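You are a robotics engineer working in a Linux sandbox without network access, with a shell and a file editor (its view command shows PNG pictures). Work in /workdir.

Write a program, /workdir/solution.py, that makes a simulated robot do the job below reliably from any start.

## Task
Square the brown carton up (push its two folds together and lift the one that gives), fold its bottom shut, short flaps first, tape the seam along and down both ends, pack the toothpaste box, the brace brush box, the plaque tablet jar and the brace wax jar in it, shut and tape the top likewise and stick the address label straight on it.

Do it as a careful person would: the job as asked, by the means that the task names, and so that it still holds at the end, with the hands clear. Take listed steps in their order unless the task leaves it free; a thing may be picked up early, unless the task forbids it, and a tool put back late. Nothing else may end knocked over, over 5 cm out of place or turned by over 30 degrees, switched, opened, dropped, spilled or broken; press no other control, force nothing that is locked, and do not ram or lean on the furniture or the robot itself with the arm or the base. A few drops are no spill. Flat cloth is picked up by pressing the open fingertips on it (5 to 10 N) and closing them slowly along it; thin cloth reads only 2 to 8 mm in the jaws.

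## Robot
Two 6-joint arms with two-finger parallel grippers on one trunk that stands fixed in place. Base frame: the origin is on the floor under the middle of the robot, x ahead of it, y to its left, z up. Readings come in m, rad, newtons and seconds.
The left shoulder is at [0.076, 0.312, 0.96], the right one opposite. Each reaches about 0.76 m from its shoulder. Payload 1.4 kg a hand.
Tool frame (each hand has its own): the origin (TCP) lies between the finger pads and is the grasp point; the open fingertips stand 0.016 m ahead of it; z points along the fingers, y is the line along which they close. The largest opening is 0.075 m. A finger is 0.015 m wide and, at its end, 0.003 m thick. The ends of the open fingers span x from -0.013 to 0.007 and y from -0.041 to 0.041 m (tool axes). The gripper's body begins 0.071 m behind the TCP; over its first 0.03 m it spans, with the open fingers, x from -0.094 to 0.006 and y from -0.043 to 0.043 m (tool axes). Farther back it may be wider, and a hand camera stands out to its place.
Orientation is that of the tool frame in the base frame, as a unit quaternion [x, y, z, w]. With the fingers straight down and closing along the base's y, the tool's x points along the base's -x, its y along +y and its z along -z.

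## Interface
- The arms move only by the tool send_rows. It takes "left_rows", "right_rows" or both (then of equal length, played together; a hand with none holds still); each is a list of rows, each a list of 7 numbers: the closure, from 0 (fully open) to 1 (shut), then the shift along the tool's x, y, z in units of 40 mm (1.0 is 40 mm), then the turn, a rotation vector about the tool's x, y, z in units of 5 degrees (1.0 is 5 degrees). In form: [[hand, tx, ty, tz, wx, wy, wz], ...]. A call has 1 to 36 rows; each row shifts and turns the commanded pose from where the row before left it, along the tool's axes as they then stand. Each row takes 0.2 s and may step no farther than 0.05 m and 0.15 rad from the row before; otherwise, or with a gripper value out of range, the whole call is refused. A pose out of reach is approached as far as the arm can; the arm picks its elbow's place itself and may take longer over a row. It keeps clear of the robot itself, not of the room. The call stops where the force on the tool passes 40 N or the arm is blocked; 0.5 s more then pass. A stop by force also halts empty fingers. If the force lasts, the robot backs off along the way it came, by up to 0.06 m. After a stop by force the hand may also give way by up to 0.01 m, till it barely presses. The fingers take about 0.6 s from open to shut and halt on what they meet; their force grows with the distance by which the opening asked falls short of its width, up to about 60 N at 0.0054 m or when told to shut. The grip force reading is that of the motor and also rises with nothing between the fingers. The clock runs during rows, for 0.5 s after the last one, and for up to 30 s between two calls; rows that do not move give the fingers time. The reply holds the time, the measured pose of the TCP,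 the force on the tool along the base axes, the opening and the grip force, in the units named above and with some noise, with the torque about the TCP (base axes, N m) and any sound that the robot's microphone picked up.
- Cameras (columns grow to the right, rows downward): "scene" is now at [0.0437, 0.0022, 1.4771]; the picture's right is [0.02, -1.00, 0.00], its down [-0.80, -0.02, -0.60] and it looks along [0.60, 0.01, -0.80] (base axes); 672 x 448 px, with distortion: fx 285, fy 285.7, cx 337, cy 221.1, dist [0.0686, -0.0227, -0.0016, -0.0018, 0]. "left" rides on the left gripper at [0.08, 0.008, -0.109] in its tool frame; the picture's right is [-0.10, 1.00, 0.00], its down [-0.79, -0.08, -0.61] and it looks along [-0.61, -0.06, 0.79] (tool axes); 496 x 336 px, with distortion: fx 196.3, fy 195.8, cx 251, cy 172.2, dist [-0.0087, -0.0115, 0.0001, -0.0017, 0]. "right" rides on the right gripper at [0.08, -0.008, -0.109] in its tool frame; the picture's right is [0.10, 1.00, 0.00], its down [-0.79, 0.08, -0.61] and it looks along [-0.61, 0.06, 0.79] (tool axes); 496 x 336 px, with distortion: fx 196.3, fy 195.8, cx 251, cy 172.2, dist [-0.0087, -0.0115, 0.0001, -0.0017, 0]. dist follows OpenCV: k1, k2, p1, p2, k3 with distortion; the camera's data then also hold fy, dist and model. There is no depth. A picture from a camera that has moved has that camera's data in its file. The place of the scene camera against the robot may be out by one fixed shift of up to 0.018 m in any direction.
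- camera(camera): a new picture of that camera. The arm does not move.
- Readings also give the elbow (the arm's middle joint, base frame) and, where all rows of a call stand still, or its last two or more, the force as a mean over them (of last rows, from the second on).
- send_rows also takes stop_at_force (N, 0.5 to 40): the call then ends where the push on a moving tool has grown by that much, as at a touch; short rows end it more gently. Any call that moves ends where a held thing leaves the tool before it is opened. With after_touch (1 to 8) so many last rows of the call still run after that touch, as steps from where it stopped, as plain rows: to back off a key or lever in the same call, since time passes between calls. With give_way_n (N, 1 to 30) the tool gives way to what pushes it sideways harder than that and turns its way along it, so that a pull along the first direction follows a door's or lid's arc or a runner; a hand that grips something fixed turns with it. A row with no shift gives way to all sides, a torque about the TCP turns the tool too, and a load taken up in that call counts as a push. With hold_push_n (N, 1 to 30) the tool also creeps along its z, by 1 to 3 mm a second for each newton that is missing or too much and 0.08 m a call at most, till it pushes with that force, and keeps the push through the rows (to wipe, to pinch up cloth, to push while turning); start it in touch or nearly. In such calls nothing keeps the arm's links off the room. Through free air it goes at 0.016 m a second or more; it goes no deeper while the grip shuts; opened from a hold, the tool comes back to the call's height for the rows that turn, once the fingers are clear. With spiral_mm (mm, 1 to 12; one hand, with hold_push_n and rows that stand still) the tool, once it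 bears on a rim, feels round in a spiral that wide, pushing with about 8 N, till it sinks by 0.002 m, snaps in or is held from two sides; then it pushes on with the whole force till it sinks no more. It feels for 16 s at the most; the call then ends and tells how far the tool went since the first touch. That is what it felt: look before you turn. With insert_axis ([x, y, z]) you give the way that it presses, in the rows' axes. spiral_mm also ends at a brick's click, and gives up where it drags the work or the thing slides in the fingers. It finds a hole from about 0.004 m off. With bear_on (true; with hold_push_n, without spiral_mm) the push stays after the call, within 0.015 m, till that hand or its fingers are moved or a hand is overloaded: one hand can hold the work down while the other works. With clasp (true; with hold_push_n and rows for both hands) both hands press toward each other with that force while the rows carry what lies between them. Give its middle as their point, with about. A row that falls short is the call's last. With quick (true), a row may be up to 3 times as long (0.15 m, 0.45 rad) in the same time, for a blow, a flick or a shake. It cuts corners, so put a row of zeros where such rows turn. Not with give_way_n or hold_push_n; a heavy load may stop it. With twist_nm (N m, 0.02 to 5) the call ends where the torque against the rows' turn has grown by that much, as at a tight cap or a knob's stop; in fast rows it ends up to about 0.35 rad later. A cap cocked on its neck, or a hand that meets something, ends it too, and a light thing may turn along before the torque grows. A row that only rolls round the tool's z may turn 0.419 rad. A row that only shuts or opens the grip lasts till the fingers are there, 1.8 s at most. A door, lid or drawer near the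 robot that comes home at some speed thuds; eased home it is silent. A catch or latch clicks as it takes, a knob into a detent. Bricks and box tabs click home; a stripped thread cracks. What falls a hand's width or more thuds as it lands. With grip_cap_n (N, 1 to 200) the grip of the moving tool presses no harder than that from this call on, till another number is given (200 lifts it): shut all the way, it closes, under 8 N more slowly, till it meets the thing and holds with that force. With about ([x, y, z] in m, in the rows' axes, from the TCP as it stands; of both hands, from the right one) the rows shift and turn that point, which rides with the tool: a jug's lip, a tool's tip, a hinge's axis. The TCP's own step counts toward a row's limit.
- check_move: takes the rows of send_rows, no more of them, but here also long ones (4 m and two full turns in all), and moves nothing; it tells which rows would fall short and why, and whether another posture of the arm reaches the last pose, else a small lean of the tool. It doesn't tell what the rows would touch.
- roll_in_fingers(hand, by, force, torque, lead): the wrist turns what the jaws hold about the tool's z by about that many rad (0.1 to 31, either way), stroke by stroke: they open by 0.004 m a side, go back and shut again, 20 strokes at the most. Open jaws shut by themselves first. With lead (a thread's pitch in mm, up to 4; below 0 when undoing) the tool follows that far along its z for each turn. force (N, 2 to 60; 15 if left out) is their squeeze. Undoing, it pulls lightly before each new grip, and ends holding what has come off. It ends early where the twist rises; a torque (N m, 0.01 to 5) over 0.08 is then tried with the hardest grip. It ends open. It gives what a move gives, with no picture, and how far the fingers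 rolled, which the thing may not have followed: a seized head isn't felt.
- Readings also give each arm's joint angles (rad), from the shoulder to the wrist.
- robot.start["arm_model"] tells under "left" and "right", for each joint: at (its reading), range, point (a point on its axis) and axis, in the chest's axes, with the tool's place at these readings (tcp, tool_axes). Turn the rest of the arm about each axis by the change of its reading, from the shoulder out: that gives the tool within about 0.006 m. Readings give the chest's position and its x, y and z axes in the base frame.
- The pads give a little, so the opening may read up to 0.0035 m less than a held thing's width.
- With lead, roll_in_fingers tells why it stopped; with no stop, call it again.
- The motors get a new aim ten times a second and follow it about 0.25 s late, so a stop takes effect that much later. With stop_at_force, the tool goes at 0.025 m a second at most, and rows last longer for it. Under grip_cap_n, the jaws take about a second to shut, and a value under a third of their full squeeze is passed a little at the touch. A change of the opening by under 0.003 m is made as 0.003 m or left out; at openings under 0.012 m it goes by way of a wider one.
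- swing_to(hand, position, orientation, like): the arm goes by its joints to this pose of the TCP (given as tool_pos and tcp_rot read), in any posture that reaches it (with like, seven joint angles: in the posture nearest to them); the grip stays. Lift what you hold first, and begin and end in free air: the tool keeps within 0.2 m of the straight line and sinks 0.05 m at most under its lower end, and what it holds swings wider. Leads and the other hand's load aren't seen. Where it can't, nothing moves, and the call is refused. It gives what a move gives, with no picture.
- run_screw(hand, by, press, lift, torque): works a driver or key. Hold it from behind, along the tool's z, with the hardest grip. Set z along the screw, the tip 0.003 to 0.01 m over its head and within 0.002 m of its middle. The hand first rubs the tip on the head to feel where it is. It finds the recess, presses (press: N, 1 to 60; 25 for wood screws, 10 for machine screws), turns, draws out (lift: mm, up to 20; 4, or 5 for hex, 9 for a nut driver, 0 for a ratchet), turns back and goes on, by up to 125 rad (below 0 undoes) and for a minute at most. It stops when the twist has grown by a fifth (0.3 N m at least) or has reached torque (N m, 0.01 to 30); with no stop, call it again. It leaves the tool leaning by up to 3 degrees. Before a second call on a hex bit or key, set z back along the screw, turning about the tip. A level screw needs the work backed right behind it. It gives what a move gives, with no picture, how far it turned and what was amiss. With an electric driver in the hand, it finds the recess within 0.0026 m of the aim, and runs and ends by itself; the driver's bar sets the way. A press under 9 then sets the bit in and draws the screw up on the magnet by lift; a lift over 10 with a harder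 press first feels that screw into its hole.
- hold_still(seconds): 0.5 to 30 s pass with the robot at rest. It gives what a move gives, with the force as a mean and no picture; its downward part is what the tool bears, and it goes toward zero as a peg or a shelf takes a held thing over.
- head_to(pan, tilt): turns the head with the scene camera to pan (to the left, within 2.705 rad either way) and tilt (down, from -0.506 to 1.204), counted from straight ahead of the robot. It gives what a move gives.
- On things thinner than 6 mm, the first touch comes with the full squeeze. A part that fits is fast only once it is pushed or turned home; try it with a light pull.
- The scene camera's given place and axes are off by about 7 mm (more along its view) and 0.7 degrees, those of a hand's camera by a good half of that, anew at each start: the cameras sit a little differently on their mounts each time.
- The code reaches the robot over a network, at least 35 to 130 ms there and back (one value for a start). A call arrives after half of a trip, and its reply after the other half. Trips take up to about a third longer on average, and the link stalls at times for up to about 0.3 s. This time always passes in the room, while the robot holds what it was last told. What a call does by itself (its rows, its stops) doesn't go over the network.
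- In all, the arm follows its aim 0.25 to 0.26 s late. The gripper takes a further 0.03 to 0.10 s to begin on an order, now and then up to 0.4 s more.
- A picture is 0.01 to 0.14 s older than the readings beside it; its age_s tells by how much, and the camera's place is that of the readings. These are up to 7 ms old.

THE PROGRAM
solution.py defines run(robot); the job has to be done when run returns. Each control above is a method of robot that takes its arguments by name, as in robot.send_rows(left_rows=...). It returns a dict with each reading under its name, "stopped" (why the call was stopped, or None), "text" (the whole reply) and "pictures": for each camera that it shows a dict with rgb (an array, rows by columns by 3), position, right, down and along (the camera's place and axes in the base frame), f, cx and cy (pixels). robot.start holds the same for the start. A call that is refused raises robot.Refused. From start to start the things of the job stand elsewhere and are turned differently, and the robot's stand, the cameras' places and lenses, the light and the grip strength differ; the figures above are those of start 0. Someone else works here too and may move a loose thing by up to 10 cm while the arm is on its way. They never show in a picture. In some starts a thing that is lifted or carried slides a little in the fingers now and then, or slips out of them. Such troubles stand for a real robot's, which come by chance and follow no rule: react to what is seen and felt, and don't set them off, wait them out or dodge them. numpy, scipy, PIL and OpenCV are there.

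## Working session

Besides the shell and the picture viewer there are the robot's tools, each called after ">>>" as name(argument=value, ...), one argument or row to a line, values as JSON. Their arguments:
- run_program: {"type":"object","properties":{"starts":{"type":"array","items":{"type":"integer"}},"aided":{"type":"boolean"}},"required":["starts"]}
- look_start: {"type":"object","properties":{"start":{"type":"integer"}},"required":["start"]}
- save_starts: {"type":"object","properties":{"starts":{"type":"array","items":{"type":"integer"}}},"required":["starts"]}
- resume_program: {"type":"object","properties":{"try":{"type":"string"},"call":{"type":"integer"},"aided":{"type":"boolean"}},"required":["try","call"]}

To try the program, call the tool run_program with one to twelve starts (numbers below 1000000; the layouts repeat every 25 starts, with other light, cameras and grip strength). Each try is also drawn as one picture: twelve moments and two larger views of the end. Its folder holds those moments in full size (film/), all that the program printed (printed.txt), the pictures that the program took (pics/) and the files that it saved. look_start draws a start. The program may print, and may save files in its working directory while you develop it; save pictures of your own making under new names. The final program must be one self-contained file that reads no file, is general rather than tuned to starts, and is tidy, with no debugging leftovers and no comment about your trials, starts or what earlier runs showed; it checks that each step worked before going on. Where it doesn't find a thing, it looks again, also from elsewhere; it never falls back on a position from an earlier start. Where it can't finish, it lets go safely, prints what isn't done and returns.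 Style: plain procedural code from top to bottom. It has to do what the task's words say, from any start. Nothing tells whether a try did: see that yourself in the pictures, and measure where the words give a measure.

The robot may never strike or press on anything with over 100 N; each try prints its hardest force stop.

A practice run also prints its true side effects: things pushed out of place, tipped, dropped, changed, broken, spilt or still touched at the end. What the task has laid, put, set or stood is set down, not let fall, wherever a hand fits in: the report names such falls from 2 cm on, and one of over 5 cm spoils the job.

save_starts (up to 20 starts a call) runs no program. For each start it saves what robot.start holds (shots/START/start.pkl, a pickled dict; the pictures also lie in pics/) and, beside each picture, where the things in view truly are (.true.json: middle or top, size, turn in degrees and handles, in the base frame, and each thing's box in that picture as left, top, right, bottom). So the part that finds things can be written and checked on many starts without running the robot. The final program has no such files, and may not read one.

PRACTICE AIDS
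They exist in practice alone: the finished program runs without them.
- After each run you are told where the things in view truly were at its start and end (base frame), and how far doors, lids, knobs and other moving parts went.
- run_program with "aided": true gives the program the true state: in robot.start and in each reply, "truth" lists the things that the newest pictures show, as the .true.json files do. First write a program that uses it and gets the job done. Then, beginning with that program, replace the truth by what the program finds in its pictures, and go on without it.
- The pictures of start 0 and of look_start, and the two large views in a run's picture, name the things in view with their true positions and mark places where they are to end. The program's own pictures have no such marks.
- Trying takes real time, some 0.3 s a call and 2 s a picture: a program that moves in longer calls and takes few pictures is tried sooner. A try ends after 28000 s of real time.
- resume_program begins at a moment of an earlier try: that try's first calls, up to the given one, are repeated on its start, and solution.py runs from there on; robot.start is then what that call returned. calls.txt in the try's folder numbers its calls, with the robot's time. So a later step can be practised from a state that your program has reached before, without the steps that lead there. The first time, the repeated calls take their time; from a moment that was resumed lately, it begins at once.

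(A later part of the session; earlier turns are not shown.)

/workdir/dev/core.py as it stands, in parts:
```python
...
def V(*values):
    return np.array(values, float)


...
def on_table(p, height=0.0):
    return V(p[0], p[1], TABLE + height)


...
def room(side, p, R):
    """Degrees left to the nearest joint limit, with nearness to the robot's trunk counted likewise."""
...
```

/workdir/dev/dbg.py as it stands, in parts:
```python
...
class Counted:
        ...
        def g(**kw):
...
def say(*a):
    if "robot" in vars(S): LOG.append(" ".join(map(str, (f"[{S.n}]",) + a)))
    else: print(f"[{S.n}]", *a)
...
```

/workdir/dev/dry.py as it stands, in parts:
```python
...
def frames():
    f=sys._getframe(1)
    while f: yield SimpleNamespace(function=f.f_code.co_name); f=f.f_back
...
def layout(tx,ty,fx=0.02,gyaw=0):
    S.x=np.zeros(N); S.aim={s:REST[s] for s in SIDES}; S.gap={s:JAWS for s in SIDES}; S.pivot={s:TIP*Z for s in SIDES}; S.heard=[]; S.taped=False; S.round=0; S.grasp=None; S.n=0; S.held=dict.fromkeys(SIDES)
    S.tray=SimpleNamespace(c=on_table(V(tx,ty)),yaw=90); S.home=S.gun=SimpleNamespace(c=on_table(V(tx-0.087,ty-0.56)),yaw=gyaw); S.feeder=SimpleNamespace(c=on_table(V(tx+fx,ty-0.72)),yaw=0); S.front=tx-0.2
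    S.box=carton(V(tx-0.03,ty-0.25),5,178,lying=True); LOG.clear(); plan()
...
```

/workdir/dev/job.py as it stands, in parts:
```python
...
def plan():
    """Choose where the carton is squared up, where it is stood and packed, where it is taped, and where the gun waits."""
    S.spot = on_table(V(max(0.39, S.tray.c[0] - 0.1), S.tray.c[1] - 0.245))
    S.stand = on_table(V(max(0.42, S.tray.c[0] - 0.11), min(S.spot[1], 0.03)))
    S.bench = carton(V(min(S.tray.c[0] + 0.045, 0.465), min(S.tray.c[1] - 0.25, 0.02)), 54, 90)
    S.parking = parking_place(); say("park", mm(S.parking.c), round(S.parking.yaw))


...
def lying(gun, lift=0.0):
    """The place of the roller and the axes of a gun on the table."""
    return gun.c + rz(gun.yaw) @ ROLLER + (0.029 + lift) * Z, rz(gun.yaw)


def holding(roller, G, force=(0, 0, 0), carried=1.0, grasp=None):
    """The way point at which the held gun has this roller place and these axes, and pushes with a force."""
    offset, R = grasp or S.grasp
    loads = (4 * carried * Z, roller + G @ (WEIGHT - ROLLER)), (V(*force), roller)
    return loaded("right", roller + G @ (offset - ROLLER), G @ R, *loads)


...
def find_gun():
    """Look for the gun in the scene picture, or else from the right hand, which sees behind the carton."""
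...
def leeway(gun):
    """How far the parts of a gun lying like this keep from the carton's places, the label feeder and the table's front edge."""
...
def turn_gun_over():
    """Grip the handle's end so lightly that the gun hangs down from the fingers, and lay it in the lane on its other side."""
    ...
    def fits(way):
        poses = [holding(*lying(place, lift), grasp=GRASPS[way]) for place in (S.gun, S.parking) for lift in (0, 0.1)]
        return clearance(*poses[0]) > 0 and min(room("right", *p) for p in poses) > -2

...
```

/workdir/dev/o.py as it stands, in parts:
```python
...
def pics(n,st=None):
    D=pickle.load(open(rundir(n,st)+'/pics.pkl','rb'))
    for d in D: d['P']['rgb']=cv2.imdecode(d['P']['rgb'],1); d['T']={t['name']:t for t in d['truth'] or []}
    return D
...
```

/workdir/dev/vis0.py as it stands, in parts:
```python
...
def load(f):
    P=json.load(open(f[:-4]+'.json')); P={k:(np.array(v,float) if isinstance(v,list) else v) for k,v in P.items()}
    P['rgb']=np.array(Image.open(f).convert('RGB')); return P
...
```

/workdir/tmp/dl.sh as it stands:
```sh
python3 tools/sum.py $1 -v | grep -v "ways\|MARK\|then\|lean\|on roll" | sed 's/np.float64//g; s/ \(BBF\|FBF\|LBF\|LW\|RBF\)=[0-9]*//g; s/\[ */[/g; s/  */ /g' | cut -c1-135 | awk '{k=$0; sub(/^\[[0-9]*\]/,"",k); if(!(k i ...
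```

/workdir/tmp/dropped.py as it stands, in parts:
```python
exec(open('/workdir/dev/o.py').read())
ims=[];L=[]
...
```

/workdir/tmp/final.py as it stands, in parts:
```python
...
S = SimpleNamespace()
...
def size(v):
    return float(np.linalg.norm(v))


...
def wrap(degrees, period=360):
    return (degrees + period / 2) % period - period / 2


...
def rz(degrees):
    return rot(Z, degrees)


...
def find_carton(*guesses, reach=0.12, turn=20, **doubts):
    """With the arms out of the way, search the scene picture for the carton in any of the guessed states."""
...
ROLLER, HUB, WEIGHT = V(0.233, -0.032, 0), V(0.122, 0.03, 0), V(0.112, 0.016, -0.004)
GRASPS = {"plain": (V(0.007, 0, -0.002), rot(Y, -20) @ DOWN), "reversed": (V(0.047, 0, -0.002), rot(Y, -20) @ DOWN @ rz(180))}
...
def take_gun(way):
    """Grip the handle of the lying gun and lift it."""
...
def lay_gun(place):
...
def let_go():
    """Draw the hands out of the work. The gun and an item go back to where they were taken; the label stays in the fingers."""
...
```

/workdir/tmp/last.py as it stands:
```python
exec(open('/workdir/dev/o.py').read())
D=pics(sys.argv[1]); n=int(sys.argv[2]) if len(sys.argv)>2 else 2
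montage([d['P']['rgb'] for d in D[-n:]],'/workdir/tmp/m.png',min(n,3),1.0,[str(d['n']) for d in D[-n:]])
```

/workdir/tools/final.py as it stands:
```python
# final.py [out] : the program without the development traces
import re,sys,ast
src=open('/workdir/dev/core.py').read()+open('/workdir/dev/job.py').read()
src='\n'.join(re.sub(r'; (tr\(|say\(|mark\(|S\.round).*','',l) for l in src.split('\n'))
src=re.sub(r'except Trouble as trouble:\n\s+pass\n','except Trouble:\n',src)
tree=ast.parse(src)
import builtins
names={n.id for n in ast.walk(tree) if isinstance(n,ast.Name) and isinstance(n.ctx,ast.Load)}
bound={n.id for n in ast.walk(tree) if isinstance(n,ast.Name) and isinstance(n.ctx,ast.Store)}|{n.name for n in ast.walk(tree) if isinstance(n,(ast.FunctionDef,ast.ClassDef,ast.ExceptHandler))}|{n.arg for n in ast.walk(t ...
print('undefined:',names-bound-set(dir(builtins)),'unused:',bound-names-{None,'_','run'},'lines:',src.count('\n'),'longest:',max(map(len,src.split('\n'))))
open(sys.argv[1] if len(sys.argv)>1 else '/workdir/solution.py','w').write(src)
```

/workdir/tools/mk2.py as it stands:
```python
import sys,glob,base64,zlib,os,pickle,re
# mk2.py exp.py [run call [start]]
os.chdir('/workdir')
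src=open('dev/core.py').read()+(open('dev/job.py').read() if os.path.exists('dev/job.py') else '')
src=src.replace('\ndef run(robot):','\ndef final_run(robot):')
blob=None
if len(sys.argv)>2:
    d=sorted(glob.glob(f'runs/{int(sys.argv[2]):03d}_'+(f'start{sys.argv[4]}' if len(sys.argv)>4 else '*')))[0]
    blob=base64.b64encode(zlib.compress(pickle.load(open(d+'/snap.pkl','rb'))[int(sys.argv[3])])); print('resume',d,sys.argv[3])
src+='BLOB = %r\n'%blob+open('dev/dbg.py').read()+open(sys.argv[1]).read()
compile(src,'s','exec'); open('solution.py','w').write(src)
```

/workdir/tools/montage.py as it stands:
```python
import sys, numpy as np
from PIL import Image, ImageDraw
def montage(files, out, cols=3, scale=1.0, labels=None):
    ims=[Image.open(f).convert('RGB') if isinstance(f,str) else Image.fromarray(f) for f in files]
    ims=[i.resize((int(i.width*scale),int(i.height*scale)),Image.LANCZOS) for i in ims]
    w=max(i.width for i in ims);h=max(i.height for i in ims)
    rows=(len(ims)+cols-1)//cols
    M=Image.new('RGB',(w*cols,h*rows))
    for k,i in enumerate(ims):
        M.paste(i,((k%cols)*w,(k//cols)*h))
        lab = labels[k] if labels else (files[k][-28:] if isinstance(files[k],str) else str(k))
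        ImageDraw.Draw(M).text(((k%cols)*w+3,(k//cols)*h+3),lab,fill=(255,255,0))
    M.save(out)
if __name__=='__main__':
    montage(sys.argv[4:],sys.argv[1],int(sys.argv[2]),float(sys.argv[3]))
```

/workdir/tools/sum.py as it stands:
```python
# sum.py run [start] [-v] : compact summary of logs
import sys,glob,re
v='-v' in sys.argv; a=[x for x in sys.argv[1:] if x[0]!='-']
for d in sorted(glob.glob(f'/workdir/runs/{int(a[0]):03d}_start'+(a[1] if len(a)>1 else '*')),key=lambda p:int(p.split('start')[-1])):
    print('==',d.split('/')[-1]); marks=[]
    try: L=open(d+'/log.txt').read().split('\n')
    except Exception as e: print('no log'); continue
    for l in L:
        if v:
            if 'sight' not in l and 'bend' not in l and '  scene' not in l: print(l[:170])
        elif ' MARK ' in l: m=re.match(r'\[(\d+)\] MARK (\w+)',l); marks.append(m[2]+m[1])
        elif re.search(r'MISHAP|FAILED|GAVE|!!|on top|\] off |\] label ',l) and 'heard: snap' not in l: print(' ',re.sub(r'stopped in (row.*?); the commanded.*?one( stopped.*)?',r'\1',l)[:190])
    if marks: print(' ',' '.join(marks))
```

```bash
cd /workdir && bash tmp/dl.sh 118 | grep -v "raised\|hangs\|turned \|low \|laid" | tail -50; python3 tmp/last.py 118 4
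```

```text
== 118_start21
[205] gun scene (array([332, -414]), 48, 1, 0) [(2.25), (1.5), (1.58), (1.59)]
[218] DROPPED out 0.5 [562 -246 769] 158.0 0 [0.74, 0.798] [655 -266 769] |[430 -57 861] -34 90
[219] gun scene (array([639, -261]), 156, 1, 0) [(2.12), (1.12), (1.62), (1.39)]
[219] draw [542 -241 797] [-135 -39 0] 22
[227] drawn [-152 -41 -1] [0 0 0] [4 2 10] |[430 -57 861] -34 90
[231] gun scene (array([505, -276]), 168, 1, 0) [(2.25), (1.25), (1.66), (1.41)]
[245] gun scene (array([338, -407]), 48, 1, 0) [(2.25), (1.5), (1.58), (1.59)]
[246] PARKED [390 -331 769] 54.0 0 [0.74, 0.798] [349 -416 769] |[430 -57 861] -34 90
[262] !! heard: thud
[267] DROPPED over 0.6 [718 -211 769] 148.0 0 [0.74, 0.798] [807 -245 769] |[430 -57 861] -34 90
[268] gun scene (array([789, -243]), 144, 1, 0) [(2.25), (1.5), (1.5), (1.65)]
[268] draw [701 -204 797] [0 -77 0] 32
[276] drawn [-6 -85 -4] [-1 0 0] [-1 3 10] |[430 -57 861] -34 90
[280] gun scene (array([800, -288]), 165, 1, 0) [(2.25), (1.5), (1.74), (1.81)]
[280] draw [701 -285 797] [-140 2 0] 11
[288] drawn [-148 4 -4] [0 1 0] [3 0 9] |[430 -57 861] -34 90
[292] gun scene (array([649, -267]), -180, 1, 0) [(2.25), (1.38), (1.57), (1.52)]
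[292] draw [549 -284 797] [-140 3 0] 4
[300] drawn [-158 1 -2] [0 -1 0] [4 0 11] |[430 -57 861] -34 90
[304] gun scene (array([502, -266]), -180, 1, 0) [(2.25), (1.25), (1.72), (1.54)]
[318] gun scene (array([345, -405]), 48, 1, 0) [(2.25), (1.5), (1.64), (1.54)]
[319] PARKED [397 -327 769] 53.0 0 [0.74, 0.798] [354 -412 769] |[430 -57 861] -34 90
[338] DROPPED out 0.3 [484 -313 796] 97.0 24 [0.708, 0.883] [511 -399 827] |[430 -57 861] -34 90
[339] gun scene (array([519, -394]), 105, 1, 0) [(2.25), (1.38), (1.52), (1.64)]
[341] gun right (array([469, -351]), -102, -1, 0) [(1.38), (1.5), (1.16), 0]
[346] MISHAP the tape gun's handle was missed park_gun:1017 take_gun:866 grip_gun:862
[363] gun scene (array([523, -389]), 102, 1, 0) [(2.12), (1.38), (1.52), (1.7)]
[365] gun right (array([472, -350]), -102, -1, 0) [(1.28), (1.62), (1.09), 0]
[365] MISHAP the tape gun does not lie as it seemed to park_gun:1017 take_gun:866 grip_gun:855
[376] gun scene (array([523, -389]), 102, 1, 0) [(2.12), (1.38), (1.52), (1.75)]
[378] gun right (array([463, -323]), -96, -1, 0) [(1.38), (1.56), (1.11), 0]
[400] gun scene (array([532, -389]), 99, 1, 0) [(2.12), (1.38), (1.48), (1.7)]
[402] gun right (array([477, -318]), -99, -1, 0) [(1.41), (1.62), (1.16), 0]
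[403] FAILED Trouble('the tape gun does not lie as it seemed to') ['main:2040', 'drops:2039', 'drop_test:2034', 'attempt:1870', 'park_g
```

View /workdir/tmp/m.png

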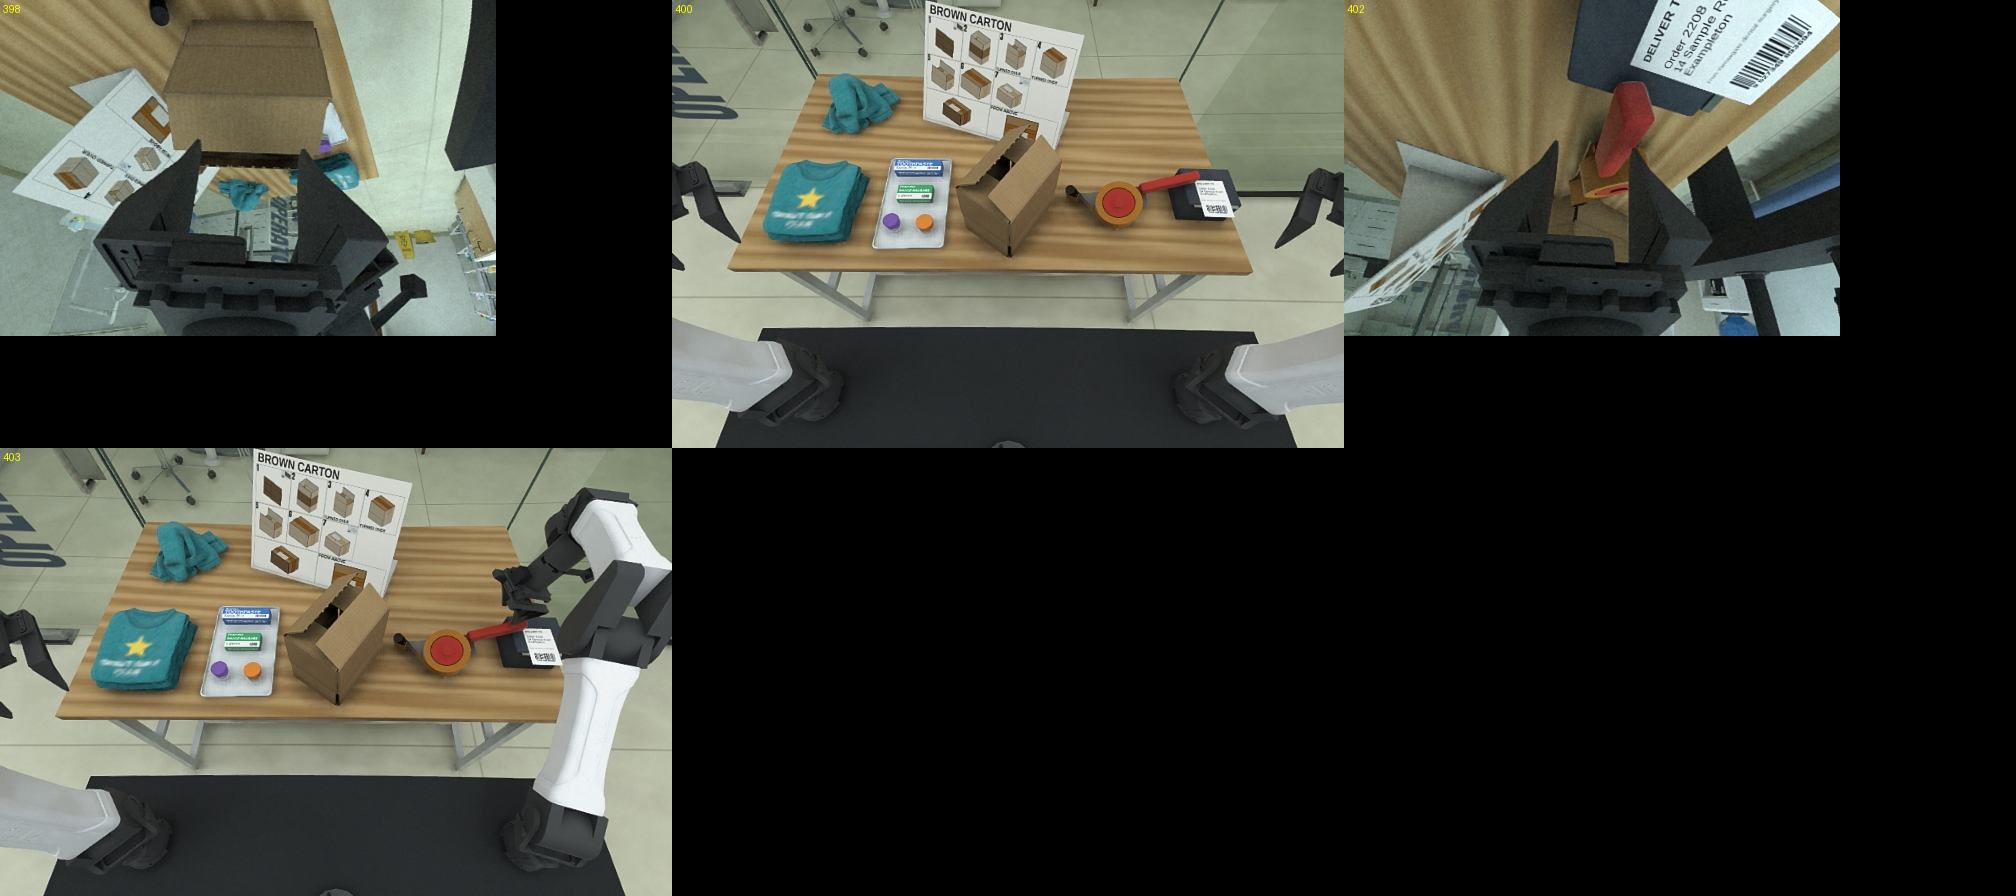

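```bash
cd /workdir && cat > tmp/e.py <<'E'
import sys; sys.path.insert(0,'tools'); from ed import Ed
e=Ed('job')
e('''    for _ in range(10):
        gun = S.gun = find_gun()
        parked = size(gun.c - S.parking.c) < 0.05 and abs(wrap(gun.yaw - S.parking.yaw)) < 25
        ways = [way for way in list(GRASPS)[:3] if fits(way) and (gun.c + rz(gun.yaw) @ HUB)[1] < S.box.c[1] - 0.15]; say("  ways", parked, ways)
        if parked and gun.side > 0:
            return
        if parked and gun.side < 0:
            turn_gun_over()
        elif ways and gun.side:
            take_gun(ways[0])
            lay_gun(S.parking)
        else:
            (draw_gun if gun.side else topple_gun)()
            find_carton(S.box, reach=0.08)
''','''    misses = 0
    for _ in range(12):
        gun = S.gun = find_gun()
        parked = size(gun.c - S.parking.c) < 0.05 and abs(wrap(gun.yaw - S.parking.yaw)) < 25
        free = leeway(gun)[2] > -0.045 and (gun.c + rz(gun.yaw) @ HUB)[1] < S.box.c[1] - 0.15
        ways = [way for way in list(GRASPS)[:3] if free and fits(way)]; say("  ways", parked, ways)
        if parked and gun.side > 0:
            return
        if parked and gun.side < 0:
            turn_gun_over()
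        elif ways and gun.side and misses < 2:
            try:
                take_gun(ways[0])
                lay_gun(S.parking)
            except Trouble as trouble:
                misses += 1; say("MISHAP", trouble, frames(trouble))
                let_go()
        else:
            misses = 0
            (draw_gun if gun.side else topple_gun)()
            find_carton(S.box, reach=0.08)
''')
E
python3 tmp/e.py && (cat dev/drop.py; echo 'def main(): drops(("out",.3),("back",.1),("near",1),("back",.4),("near",.6),("out",.7))') > dev/eg.py && python3 tools/mk2.py dev/eg.py 110 204 21; grep -n "def strip\|except\|as trouble" tools/final.py
```

```text
resume runs/110_start21 204
5:src=re.sub(r'except Trouble as trouble:\n\s+pass\n','except Trouble:\n',src)
```

>>> resume_program(
  try="110_start21",
  call=204,
  aided=true,
)

```text
start 21: the program ran to its end; ended at 514 s after 79 calls; force stops 0; side effects: pk gun on the floor; picture: runs/119_start21/film.png
truly, at the start (base frame, m): brown carton middle [0.479, -0.009, 0.742], turned -76.0 degrees; toothpaste box middle [0.607, 0.251, 0.759], turned -89.0 degrees; brown carton inside top [0.436, -0.02, 0.813], turned -76.0 degrees; brace brush box middle [0.524, 0.25, 0.755], turned -89.0 degrees; plaque tablet jar middle [0.428, 0.288, 0.764], turned -89.0 degrees; brace wax jar middle [0.43, 0.21, 0.76], turned -89.0 degrees; address label middle [0.476, -0.485, 0.815], turned -92.0 degrees; folded teal t-shirt middle [0.494, 0.482, 0.792], turned -90.0 degrees; folded teal t-shirt middle [0.495, 0.483, 0.771], turned -89.0 degrees; brown carton back bottom flap middle [0.43, -0.166, 0.751], turned to 0.0 degrees (shut 90.0, open 0.0); folded teal t-shirt middle [0.499, 0.476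, 0.75], turned -91.0 degrees; brown carton front bottom flap middle [0.395, -0.031, 0.742], turned to 0.0 degrees (shut 90.0, open 0.0); brown carton left bottom flap middle [0.392, -0.001, 0.748], turned to 0.0 degrees (shut 90.0, open 0.0); brown carton back wall middle [0.513, -0.145, 0.751], turned to 178.0 degrees (shut 90.0, open 0.0); brown carton left wall middle [0.471, 0.02, 0.748], turned to 2.0 degrees (shut 90.0, open 0.0); brown carton back top flap middle [0.597, -0.124, 0.751], turned to 0.0 degrees (shut 90.0, open 0.0)
truly, at the end (base frame, m): brown carton middle [0.43, -0.057, 0.861], turned -34.0 degrees; toothpaste box middle [0.607, 0.251, 0.759], turned -89.0 degrees; brown carton inside top [0.471, 0.002, 0.906], turned -34.0 degrees; brace brush box middle [0.524, 0.25, 0.755], turned -89.0 degrees; plaque tablet jar middle [0.428, 0.288, 0.764], turned -89.0 degrees; brace wax jar middle [0.43, 0.21, 0.76], turned -89.0 degrees; address label middle [0.475, -0.485, 0.815], turned -92.0 degrees; brown carton front bottom flap middle [0.446, -0.034, 0.934], turned to 53.2 degrees (shut 90.0, open 0.0); brown carton right bottom flap middle [0.529, -0.036, 0.907], turned to 91.4 degrees (shut 90.0, open 0.0); brown carton right wall middle [0.558, -0.058, 0.861], turned to 87.2 degrees (shut 90.0, open 0.0); brown carton back bottom flap middle [0.502, 0.035, 0.936], turned to 48.8 degrees (shut 90.0, open 0.0); brown carton right top flap middle [0.557, -0.058, 0.779], turned to -0.0 degrees (shut 90.0, open 0.0); brown carton front top flap middle [0.43, -0.058, 0.775], turned to -1.0 degrees (shut 90.0, open 0.0); brown carton left bottom flap middle [0.418, 0.036, 0.907], turned to 91.3 degrees (shut 90.0, open 0.0); folded teal t-shirt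 middle [0.494, 0.482, 0.792], turned -90.0 degrees; folded teal t-shirt middle [0.495, 0.483, 0.771], turned -89.0 degrees
truly, parts that move: brown carton back bottom flap turns from 90 (shut) to 0 (open) degrees: 0 at the start, 0 to 48.8 on the way, 48.8 at the end; brown carton front bottom flap turns from 90 (shut) to 0 (open) degrees: 0 at the start, 0 to 53.2 on the way, 53.2 at the end; brown carton left bottom flap turns from 90 (shut) to 0 (open) degrees: 0 at the start, 0 to 91.3 on the way, 91.3 at the end; brown carton back wall turns from 90 (shut) to 0 (open) degrees: 178 at the start, 92.8 to 178 on the way, 92.8 at the end; brown carton left wall turns from 90 (shut) to 0 (open) degrees: 2 at the start, 2 to 87.2 on the way, 87.2 at the end; brown carton back top flap turns from 90 (shut) to 0 (open) degrees: 0 at the start, 0 to 1 on the way, 1 at the end; brown carton front top flap turns from 90 (shut) to 0 (open) degrees: -1 at the start, -1 to -1 on the way, -1 at the end; brown carton right wall turns from 90 (shut) to 0 (open) degrees: 87.2 at the start, 87.2 to 87.2 on the way, 87.2 at the end
[283] FAILED Trouble('the tape gun is not to be seen') ['main:2047', 'drops:2046', 'drop_test:2041', 'attempt:1877', 'park_gun:1010', 'find_gun:841', 'require:30']
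```

```bash
cd /workdir && bash tmp/dl.sh 119 | grep -v "raised\|hangs\|turned \|low \|laid" | tail -70; cat tools/final.py
```

```text
== 119_start21
[205] gun scene (array([332, -414]), 48, 1, 0) [(2.25), (1.5), (1.58), (1.59)]
[218] DROPPED out 0.3 [478 -358 802] 99.0 29 [0.701, 0.903] [508 -440 842] |[430 -57 861] -34 90
[219] gun scene (array([528, -438]), 105, 1, 0) [(2.12), (1.62), (1.48), (1.62)]
[219] draw [483 -334 797] [-83 53 0] 35
[226] drawn [-128 60 -19] [0 1 0] [-2 0 1] |[430 -57 861] -34 90
[230] gun scene (array([467, -366]), 126, 1, 0) [(2.25), (1.5), (1.38), (1.3)]
[238] !! stopped in row 10 (right hand): the held thing left the tool; the commanded pose is now the measured one heard: thud / stopped
[238] MISHAP a move was cut short (stopped in row 10 (right hand): the held thing left the tool; the commanded pose is now the measured
[239] !! heard: thud
[241] gun scene 0 [0, 0, 0, 0]
[243] gun right 0 [0, 0, 0, 0]
[243] MISHAP the tape gun is not to be seen park_gun:1010 find_gun:841
[283] FAILED Trouble('the tape gun is not to be seen') ['main:2047', 'drops:2046', 'drop_test:2041', 'attempt:1877', 'park_gun:1010', '

# final.py [out] : the program without the development traces
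import re,sys,ast
src=open('/workdir/dev/core.py').read()+open('/workdir/dev/job.py').read()
src='\n'.join(re.sub(r'; (tr\(|say\(|mark\(|S\.round).*','',l) for l in src.split('\n'))
src=re.sub(r'except Trouble as trouble:\n\s+pass\n','except Trouble:\n',src)
tree=ast.parse(src)
import builtins
names={n.id for n in ast.walk(tree) if isinstance(n,ast.Name) and isinstance(n.ctx,ast.Load)}
bound={n.id for n in ast.walk(tree) if isinstance(n,ast.Name) and isinstance(n.ctx,ast.Store)}|{n.name for n in ast.walk(tree) if isinstance(n,(ast.FunctionDef,ast.ClassDef,ast.ExceptHandler))}|{n.arg for n in ast.walk(tree) if isinstance(n,ast.arg)}|{(a.asname or a.name) for n in ast.walk(tree) if isinstance(n,(ast.Import,ast.ImportFrom)) for a in n.names}
print('undefined:',names-bound-set(dir(builtins)),'unused:',bound-names-{None,'_','run'},'lines:',src.count('\n'),'longest:',max(map(len,src.split('\n'))))
open(sys.argv[1] if len(sys.argv)>1 else '/workdir/solution.py','w').write(src)
```

```bash
cd /workdir && sed -n 1,200p runs/119_start21/log.txt | awk -F'[][]' '$2>=226 && $2<=240' | cut -c1-220; sed -n '/^23[0-9]/p' runs/119_start21/calls.txt | cut -c1-150; ls runs/119_start21/pics | head -30; python3 - <<'E'
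exec(open('/workdir/dev/o.py').read())
import glob
fs=sorted(glob.glob('/workdir/runs/119_start21/pics/*.png'))
fs=[f for f in fs if 218<=int(f.split('/')[-1].split('_')[0])<=243]
ims=[cv2.resize(cv2.imread(f),(600,400)) for f in fs][:9]
for i,f in zip(ims,fs): cv2.putText(i,f.split('/')[-1],(5,20),0,.6,(0,255,255),2)
while len(ims)%3: ims.append(ims[0]*0)
cv2.imwrite('/workdir/tmp/m.png',np.vstack([np.hstack(ims[k:k+3]) for k in range(0,len(ims),3)]))
E
```

```text
[226] drawn [-128   60  -19] [0 1 0] [-2  0  1] FBF=53 LBF=91 LW=87 RBF=91 |[430 -57 861] -34 90
[229]   scene ['56/82', '55/81', '54/80', '52/77', '55/80'] 0.61
[230]   gun scene (array([ 467, -366]), 126, 1, 0) [np.float64(2.25), np.float64(1.5), np.float64(1.38), np.float64(1.3)]
[230]   ways False ['reversed', 'from the far side']
[238] !! stopped in row 10 (right hand): the held thing left the tool; the commanded pose is now the measured one heard: thud / stopped in row 10 (right hand): the held thing left the tool; the commanded pose is now the 
[238] MISHAP a move was cut short (stopped in row 10 (right hand): the held thing left the tool; the commanded pose is now the measured one) park_gun:1021 lay_gun:879 swing:312
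[239] !!  heard: thud
230 432.6 s camera
231 435.6 s send_rows
232 435.8 s camera
233 436.6 s send_rows
234 438.6 s send_rows
235 440.5 s send_rows
236 442.1 s send_rows
237 443.8 s send_rows
238 446.3 s send_rows
239 447.5 s send_rows
243_scene.json
243_scene.png
244_scene.json
244_scene.png
246_right.json
246_right.png
254_scene.json
254_scene.png
257_scene.json
257_scene.png
258_scene.json
258_scene.png
263_scene.json
263_scene.png
265_scene.json
265_scene.png
268_scene.json
268_scene.png
269_scene.json
269_scene.png
271_right.json
271_right.png
280_scene.json
280_scene.png
282_right.json
282_right.png
283_scene.json
283_scene.png
286_scene.json
286_scene.png
```

View /workdir/tmp/m.png

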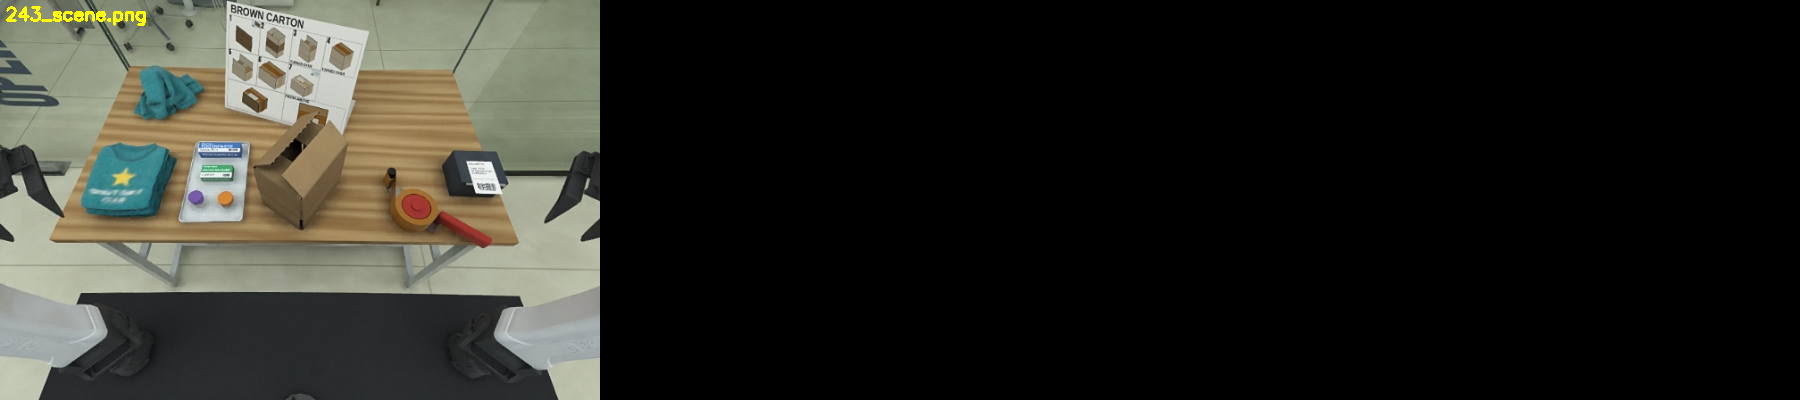

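```bash
cd /workdir && cat tmp/last.py; python3 - <<'E'
exec(open('/workdir/dev/o.py').read())
P=pics(119,21); print([(d['n'] if 'n' in d else d.keys(),d['name']) for d in P][:3])
E
```

```text
exec(open('/workdir/dev/o.py').read())
D=pics(sys.argv[1]); n=int(sys.argv[2]) if len(sys.argv)>2 else 2
montage([d['P']['rgb'] for d in D[-n:]],'/workdir/tmp/m.png',min(n,3),1.0,[str(d['n']) for d in D[-n:]])
[(205, 'scene'), (207, 'right'), (215, 'scene')]
```

```bash
cd /workdir && cat > tmp/span.py <<'E'
exec(open('/workdir/dev/o.py').read())
run,start,a,b=map(int,sys.argv[1:5]); D=[d for d in pics(run,start) if a<=d['n']<=b and (len(sys.argv)<6 or d['name'] in sys.argv[5])]
montage([d['P']['rgb'] for d in D],'/workdir/tmp/m.png',min(len(D),3),0.9,[str(d['n']) for d in D])
E
python3 tmp/span.py 119 21 218 243
```

```text
(no output)
```

View /workdir/tmp/m.png

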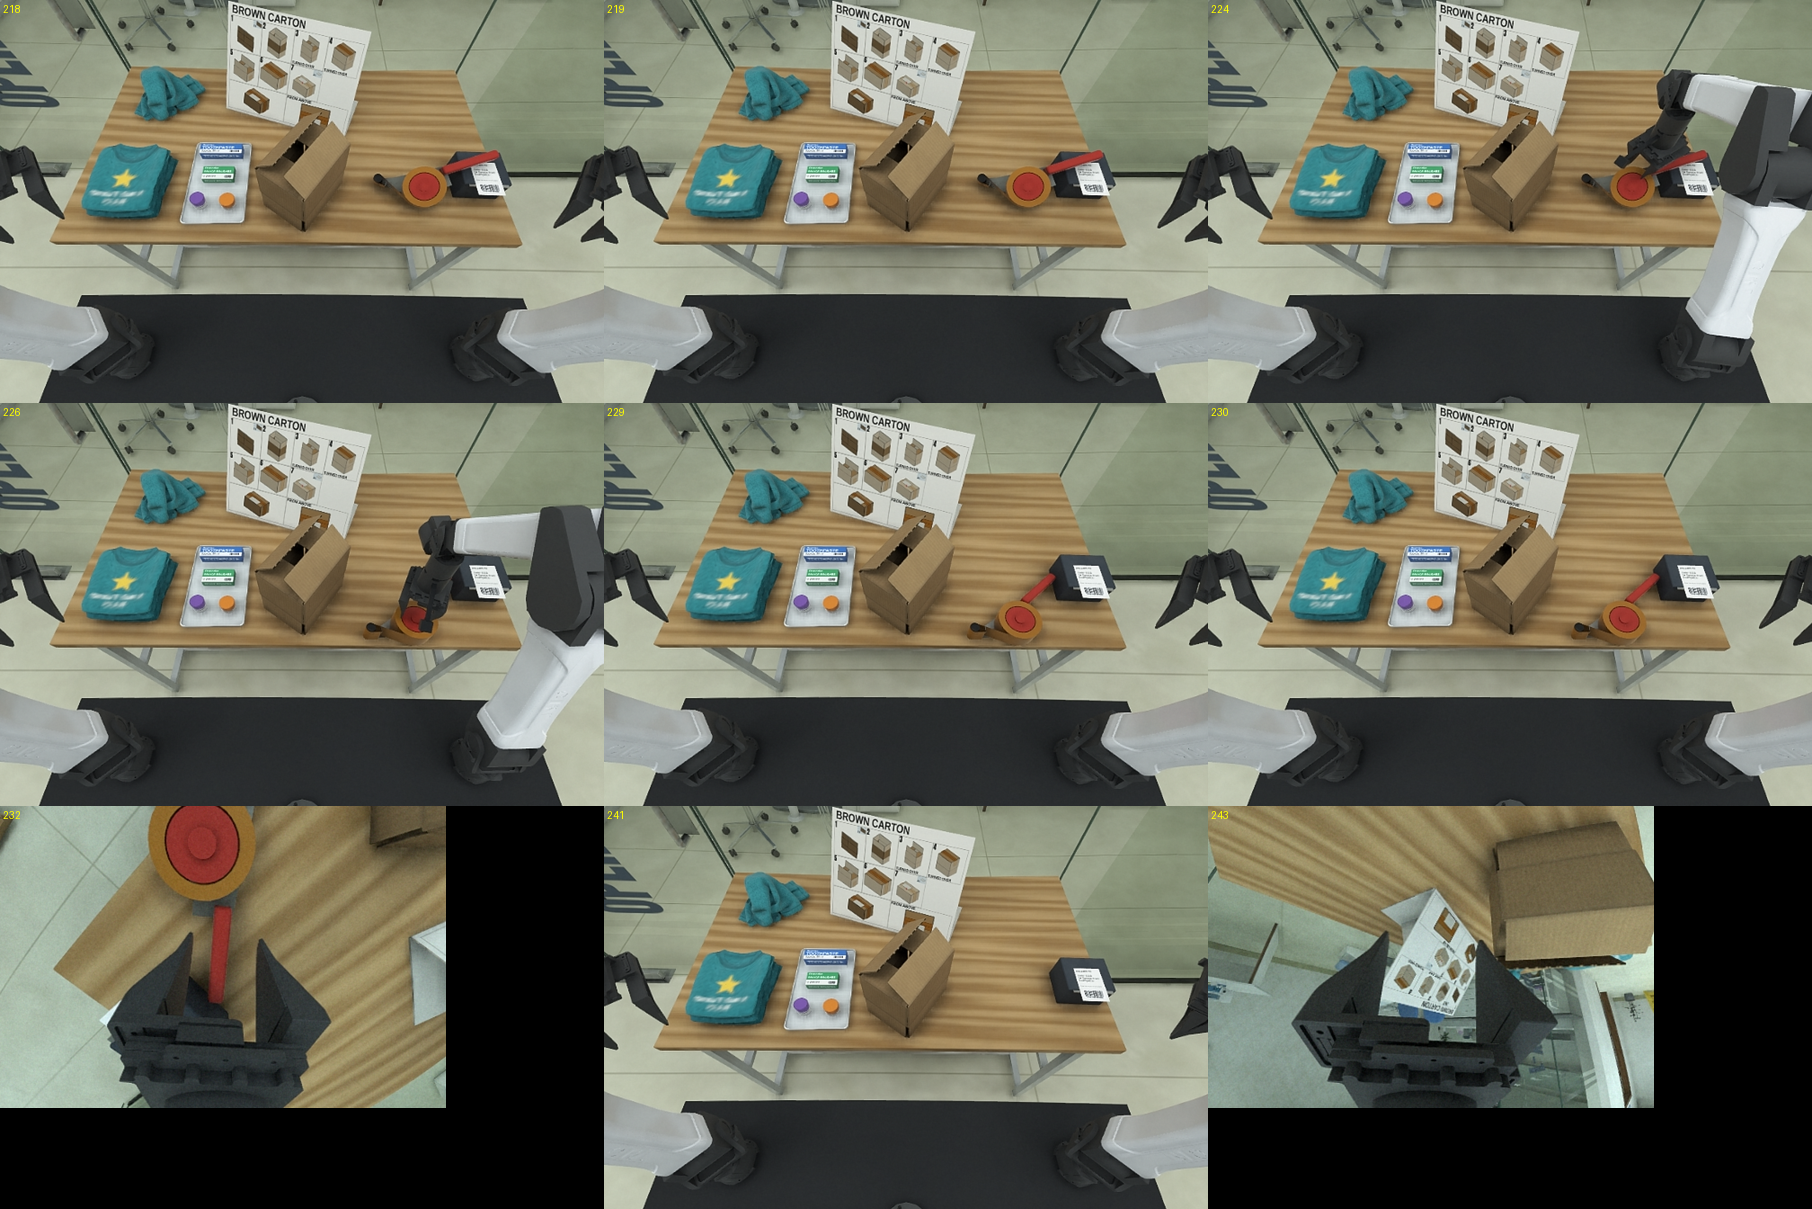

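```bash
cd /workdir && ls shots | head -30 | tr '\n' ' '; python3 - <<'E'
import json,glob
f=glob.glob('/workdir/shots/0/pics/*scene*.true.json')+glob.glob('/workdir/shots/0/*scene*.true.json'); print(f); t=json.load(open(f[0])); t=t if isinstance(t,list) else t.get('things',t)
for x in t: print(str(x)[:230])
E
sed -n 60,100p dev/dry.py | cut -c1-260
```

```text
0 1 10 11 12 13 14 15 16 17 18 19 2 3 4 5 6 7 8 9 ['/workdir/shots/0/pics/000_scene.true.json']
{'name': 'brown carton', 'centre': [0.487, 0.011, 0.742], 'size': [0.2, 0.101, 0.004], 'yaw': -85.0, 'tilt': 0, 'foot_top_z': [0.74, 0.743]}
{'name': 'toothpaste box', 'centre': [0.608, 0.24, 0.759], 'size': [0.125, 0.036, 0.03], 'yaw': -90.0, 'tilt': 0, 'foot_top_z': [0.744, 0.774], 'box': [242, 203, 286, 219]}
{'name': 'brown carton inside', 'top': [0.443, 0.007, 0.813], 'size': [0.188, 0.128], 'yaw': -85.0}
{'name': 'brace brush box', 'centre': [0.525, 0.24, 0.755], 'size': [0.09, 0.045, 0.022], 'yaw': -90.0, 'tilt': 0, 'foot_top_z': [0.744, 0.766], 'box': [243, 225, 276, 243]}
{'name': 'plaque tablet jar', 'centre': [0.43, 0.28, 0.764], 'size': [0.038, 0.038, 0.04], 'yaw': -90.0, 'tilt': 0, 'foot_top_z': [0.744, 0.784], 'box': [229, 251, 246, 269]}
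{'name': 'brace wax jar', 'centre': [0.43, 0.202, 0.76], 'size': [0.042, 0.042, 0.032], 'yaw': -90.0, 'tilt': 0, 'foot_top_z': [0.744, 0.776], 'box': [258, 252, 275, 270]}
{'name': 'address label', 'centre': [0.503, -0.472, 0.815], 'size': [0.066, 0.102, 0.0], 'yaw': -88.0, 'tilt': 0, 'foot_top_z': [0.814, 0.816], 'box': [503, 242, 521, 253]}
{'name': 'brown carton back bottom flap', 'centre': [0.414, -0.136, 0.751], 'handles': [[0.389, -0.171, 0.751]], 'moves': 'turns', 'axis': [0.09, -1.0, 0.0], 'pivot': [0.449, -0.133, 0.751], 'now': 0.0, 'shut_open': [90.0, 0.0], '
{'name': 'brown carton front bottom flap', 'centre': [0.401, 0.003, 0.742], 'handles': [[0.371, 0.033, 0.742]], 'moves': 'turns', 'axis': [-0.09, 1.0, 0.0], 'pivot': [0.437, 0.006, 0.742], 'now': 0.0, 'shut_open': [90.0, 0.0], 'bo
{'name': 'brown carton left bottom flap', 'centre': [0.402, 0.034, 0.748], 'handles': [[0.377, 0.009, 0.749]], 'moves': 'turns', 'axis': [0.09, -1.0, 0.03], 'pivot': [0.438, 0.037, 0.748], 'now': 0.0, 'shut_open': [90.0, 0.0], 'bo
{'name': 'folded teal t-shirt', 'centre': [0.494, 0.482, 0.792], 'size': [0.189, 0.229, 0.021], 'yaw': -90.0, 'tilt': 0, 'foot_top_z': [0.782, 0.802], 'box': [118, 203, 211, 270]}
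{'name': 'folded teal t-shirt', 'centre': [0.495, 0.483, 0.771], 'size': [0.189, 0.229, 0.021], 'yaw': -89.0, 'tilt': 0, 'foot_top_z': [0.758, 0.783], 'box': [123, 214, 212, 276]}
{'name': 'brown carton back wall', 'centre': [0.5, -0.128, 0.751], 'moves': 'turns', 'axis': [-1.0, -0.09, 0.0], 'pivot': [0.509, -0.228, 0.749], 'now': 178.0, 'shut_open': [90.0, 0.0], 'box': [347, 232, 378, 263]}
{'name': 'folded teal t-shirt', 'centre': [0.499, 0.476, 0.75], 'size': [0.189, 0.229, 0.021], 'yaw': -91.0, 'tilt': 0, 'foot_top_z': [0.738, 0.762], 'box': [141, 217, 217, 278]}
{'name': 'brown carton left wall', 'centre': [0.485, 0.041, 0.748], 'moves': 'turns', 'axis': [-1.0, -0.09, 0.0], 'pivot': [0.491, -0.029, 0.749], 'now': 2.0, 'shut_open': [90.0, 0.0], 'box': [301, 234, 350, 265]}
{'name': 'brown carton back top flap', 'centre': [0.586, -0.121, 0.751], 'handles': [[0.613, -0.118, 0.751]], 'moves': 'turns', 'axis': [-0.09, 1.0, 0.0], 'pivot': [0.55, -0.124, 0.751], 'now': 0.0, 'shut_open': [90.0, 0.0], 'box'
            note(f'{s[0]}-shirts',slab(A,t+V(-0.015,0.23,0),(0.1,0.085),0.063),cmin)
            if 'label' not in e.f: note(f'{s[0]}-feeder',slab(A,S.feeder.c,(0.06,0.06),0.076),cmin)
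            note(f'{s[0]}-card',apart(A,card),cmin)
            if e.round==0 or 'stand' in e.f: note(f'{s[0]}-items',min(slab(A,t+V(*o,0),h,z) for o,h,z in (((0.098,0),(0.018,0.0625),0.034),((0.015,0),(0.0225,0.045),0.026),((-0.08,0.04),(0.018,0.018),0.044),((-0.08,-0.038),(0.019,0.019),0.036))),cmin)
            if not(s=='right' and (e.grasp or 'gun' in e.f)): note(f'{s[0]}-gun',apart(A,g),cmin)
            note(f'{s[0]}-table',(A[12:,2]-A[12:,3]).min()-TABLE,0)
        if LOADS[0]:
            if len(e.moving)==2 or 'tape' in e.f or 'label' in e.f: note('AIMS',apart(*[arm_balls(s,*e.aim[s],e.gap[s]) for s in SIDES]),0.02)
            continue
        note('arms',apart(B['left'],B['right']),cmin)
        if e.grasp:
            note('gun-larm',apart(B['left'],g),cmin); note('gun-feeder',slab(g,S.feeder.c,(0.06,0.06),0.076),cmin); note('gun-card',apart(g,card),cmin); note('gun-pole',apart(g,POLE),cmin)
            if 'tape_' not in e.f or 'gun' in e.f or g[-5,2]>TABLE+0.1 and size((g[-5,:3]-e.box.c)[:2])>0.17: note('gun-box',from_box(g,e.box,(0.106 if e.box.lower else 0.176)+0.04*('first' in e.f)) if not e.box.lying else 1,cmin)
    return W
def both(tx,ty,job=None,rmin=4,cmin=0.004,**k):
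    W={}
    for on in (True,False):
        LOADS[0]=on; layout(tx,ty,**k); (job or whole)()
        for key,w in report('',rmin,cmin).items():
            for a,v in w.items(): W.setdefault(key,{})[a]=min(v,W.get(key,{}).get(a,v))
    print(f'## {tx} {ty}:',' ; '.join(f"{r}{f.split('<')[0]}: "+' '.join(f'{k}={v[0]:.0f}' for k,v in w.items()) for (r,f),w in W.items() if w))
def see_label(v,h,near,r,yaw=0): return SimpleNamespace(c=on_table(near) if near.any() else np.zeros(3),yaw=yaw,score=1)
def rips(): S.r=getattr(S,'r',0)+5; return S.r
def felt(side,flap,near): return min(near+14,57.9) if near<57 else 70,LEVER
def recheck(*g,**k): find_carton(*g); return S.box
def whole():
    square_up(); stand_up(); shut_and_tape(); tumble(); S.round=1; stand_up()
    for item in ITEMS: pack(item)
    shut_and_tape(); put_gun_back(); stick_label(); check_label()
TRUTH={}
WANT={}; _reachable=reachable
def reachable(side,p,R):
    q,Q=_reachable(side,p,R)
    if q is not p: WANT[q.tobytes()]=(p,R)
    return q,Q
def by_handle(v,g): return g
def gunjob():
    S.box=S.guess=carton(S.bench.c,S.bench.yaw,90,upper=(50,90,50,90)); S.gun.side=1
    take_gun("plain"); lay_gun(S.parking); S.gun.side=1; S.grasp=None; rest()
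    take_gun("reversed"); shut_long_flaps(); S.box.upper=np.full(4,90.0); rest("left"); go(right=aside()); lay_gun(S.parking); S.grasp=None; rest()
    take_gun("plain"); lay_gun(S.home)
```

```bash
cd /workdir && cat > tmp/t.py <<'E'
exec(open('/workdir/dev/dry.py').read())
import json
for s in range(20):
    T=json.load(open(f'/workdir/shots/{s}/pics/000_scene.true.json')); T=T if isinstance(T,list) else T['things']; g=lambda n:next((x for x in T if x['name']==n),None)
    b=g('brace brush box')['centre']; tx,ty=b[0]-.015,b[1]; f=g('label feeder'); gun=g('red tape gun')
    layout(tx,ty)
    if f: S.feeder.c=on_table(V(*f['centre'][:2]))
    yaw=gun['yaw'] if gun else 0
    if gun: S.home=S.gun=SimpleNamespace(c=on_table(V(*gun['centre'][:2])-(rz(yaw)@V(.093,.02,0))[:2]),yaw=yaw,side=1)
    plan(); a,b=S.gun,S.parking; out=[]
    for sh in np.linspace(0,1,7):
        y=a.yaw+sh*wrap(b.yaw-a.yaw); hub=(1-sh)*(a.c+rz(a.yaw)@HUB)+sh*(b.c+rz(b.yaw)@HUB)
        st=SimpleNamespace(c=hub-rz(y)@HUB,yaw=y,side=1); L=leeway(st)
        out.append((L[0],L[2],L[4],room('right',*holding(*lying(st,.03),grasp=GRASPS['plain']))/1000))
    print(s,round(tx,3),round(ty,3),bool(f),bool(gun),np.round(a.c[:2],2),round(yaw),'park',np.round(b.c[:2],2),round(b.yaw),np.round(1000*np.min(out,0)),np.round(1000*leeway(b)))
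E
python3 tmp/t.py 2>&1 | tail -30
```

```text
0 0.51 0.24 False False [ 0.42 -0.32] 0 park [ 0.37 -0.41] 65 [64. 30. 35. 34.] [ 64.  83.  35. 181.  35.]
1 0.461 0.251 True True [ 0.37 -0.32] 2 park [ 0.33 -0.4 ] 64 [58. 34. 40. 34.] [ 58.  80.  35. 176.  40.]
2 0.46 0.24 False False [ 0.37 -0.32] 0 park [ 0.31 -0.41] 60 [72. 32. 34. 34.] [ 72.  93.  42. 177.  34.]
3 0.51 0.24 False False [ 0.42 -0.32] 0 park [ 0.37 -0.41] 65 [64. 30. 35. 34.] [ 64.  83.  35. 181.  35.]
4 0.56 0.34 False True [ 0.48 -0.21] -5 park [ 0.4  -0.35] 58 [53. 12. 30. 53.] [ 66.  71.  29. 179.  30.]
5 0.515 0.252 False True [ 0.41 -0.32] -2 park [ 0.36 -0.41] 55 [104.  25.  36.  43.] [104. 120.  36. 169.  36.]
6 0.46 0.29 True True [ 0.38 -0.31] 4 park [ 0.34 -0.43] 60 [105.  21.  65.  34.] [118. 139.  43. 146.  65.]
7 0.56 0.34 False True [ 0.45 -0.23] 3 park [ 0.4  -0.35] 58 [54. 15. 30. 53.] [ 66.  71.  29. 179.  30.]
8 0.51 0.29 False False [ 0.42 -0.27] 0 park [ 0.37 -0.37] 63 [53. 27. 38. 43.] [ 53.  71.  34. 177.  38.]
9 0.41 0.24 False False [ 0.32 -0.32] 0 park [ 0.26 -0.4 ] 59 [64. 37. 42. 11.] [ 64.  82.  42. 168.  42.]
10 0.51 0.29 False True [ 0.41 -0.29] 6 park [ 0.37 -0.37] 63 [53. 25. 38. 43.] [ 53.  71.  34. 177.  38.]
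11 0.46 0.24 False True [ 0.36 -0.32] 7 park [ 0.31 -0.41] 60 [72. 36. 34. 34.] [ 72.  93.  42. 177.  34.]
12 0.46 0.24 True True [ 0.38 -0.34] -1 park [ 0.28 -0.38] 46 [83.  9. 33. 18.] [ 83. 104.  36. 165.  33.]
13 0.51 0.24 False False [ 0.42 -0.32] 0 park [ 0.37 -0.41] 65 [64. 30. 35. 34.] [ 64.  83.  35. 181.  35.]
14 0.56 0.24 False False [ 0.47 -0.32] 0 park [ 0.4  -0.43] 55 [112.  24.  35.  43.] [118. 124.  35. 170.  35.]
15 0.51 0.24 True True [ 0.43 -0.34] 4 park [ 0.34 -0.37] 53 [51. 15. 30. 45.] [ 51.  68.  25. 174.  30.]
16 0.41 0.24 False False [ 0.32 -0.32] 0 park [ 0.26 -0.4 ] 59 [64. 37. 42. 11.] [ 64.  82.  42. 168.  42.]
17 0.46 0.19 False False [ 0.37 -0.37] 0 park [ 0.3  -0.48] 48 [97. 25. 44. 25.] [115. 137.  35. 156.  44.]
18 0.567 0.255 False False [ 0.48 -0.31] 0 park [ 0.43 -0.37] 65 [52. 37. 37. 43.] [ 52.  55.  38. 181.  37.]
19 0.41 0.24 True True [ 0.3  -0.36] -2 park [ 0.26 -0.43] 53 [108.  17.  55.   4.] [108. 129.  36. 148.  55.]
```

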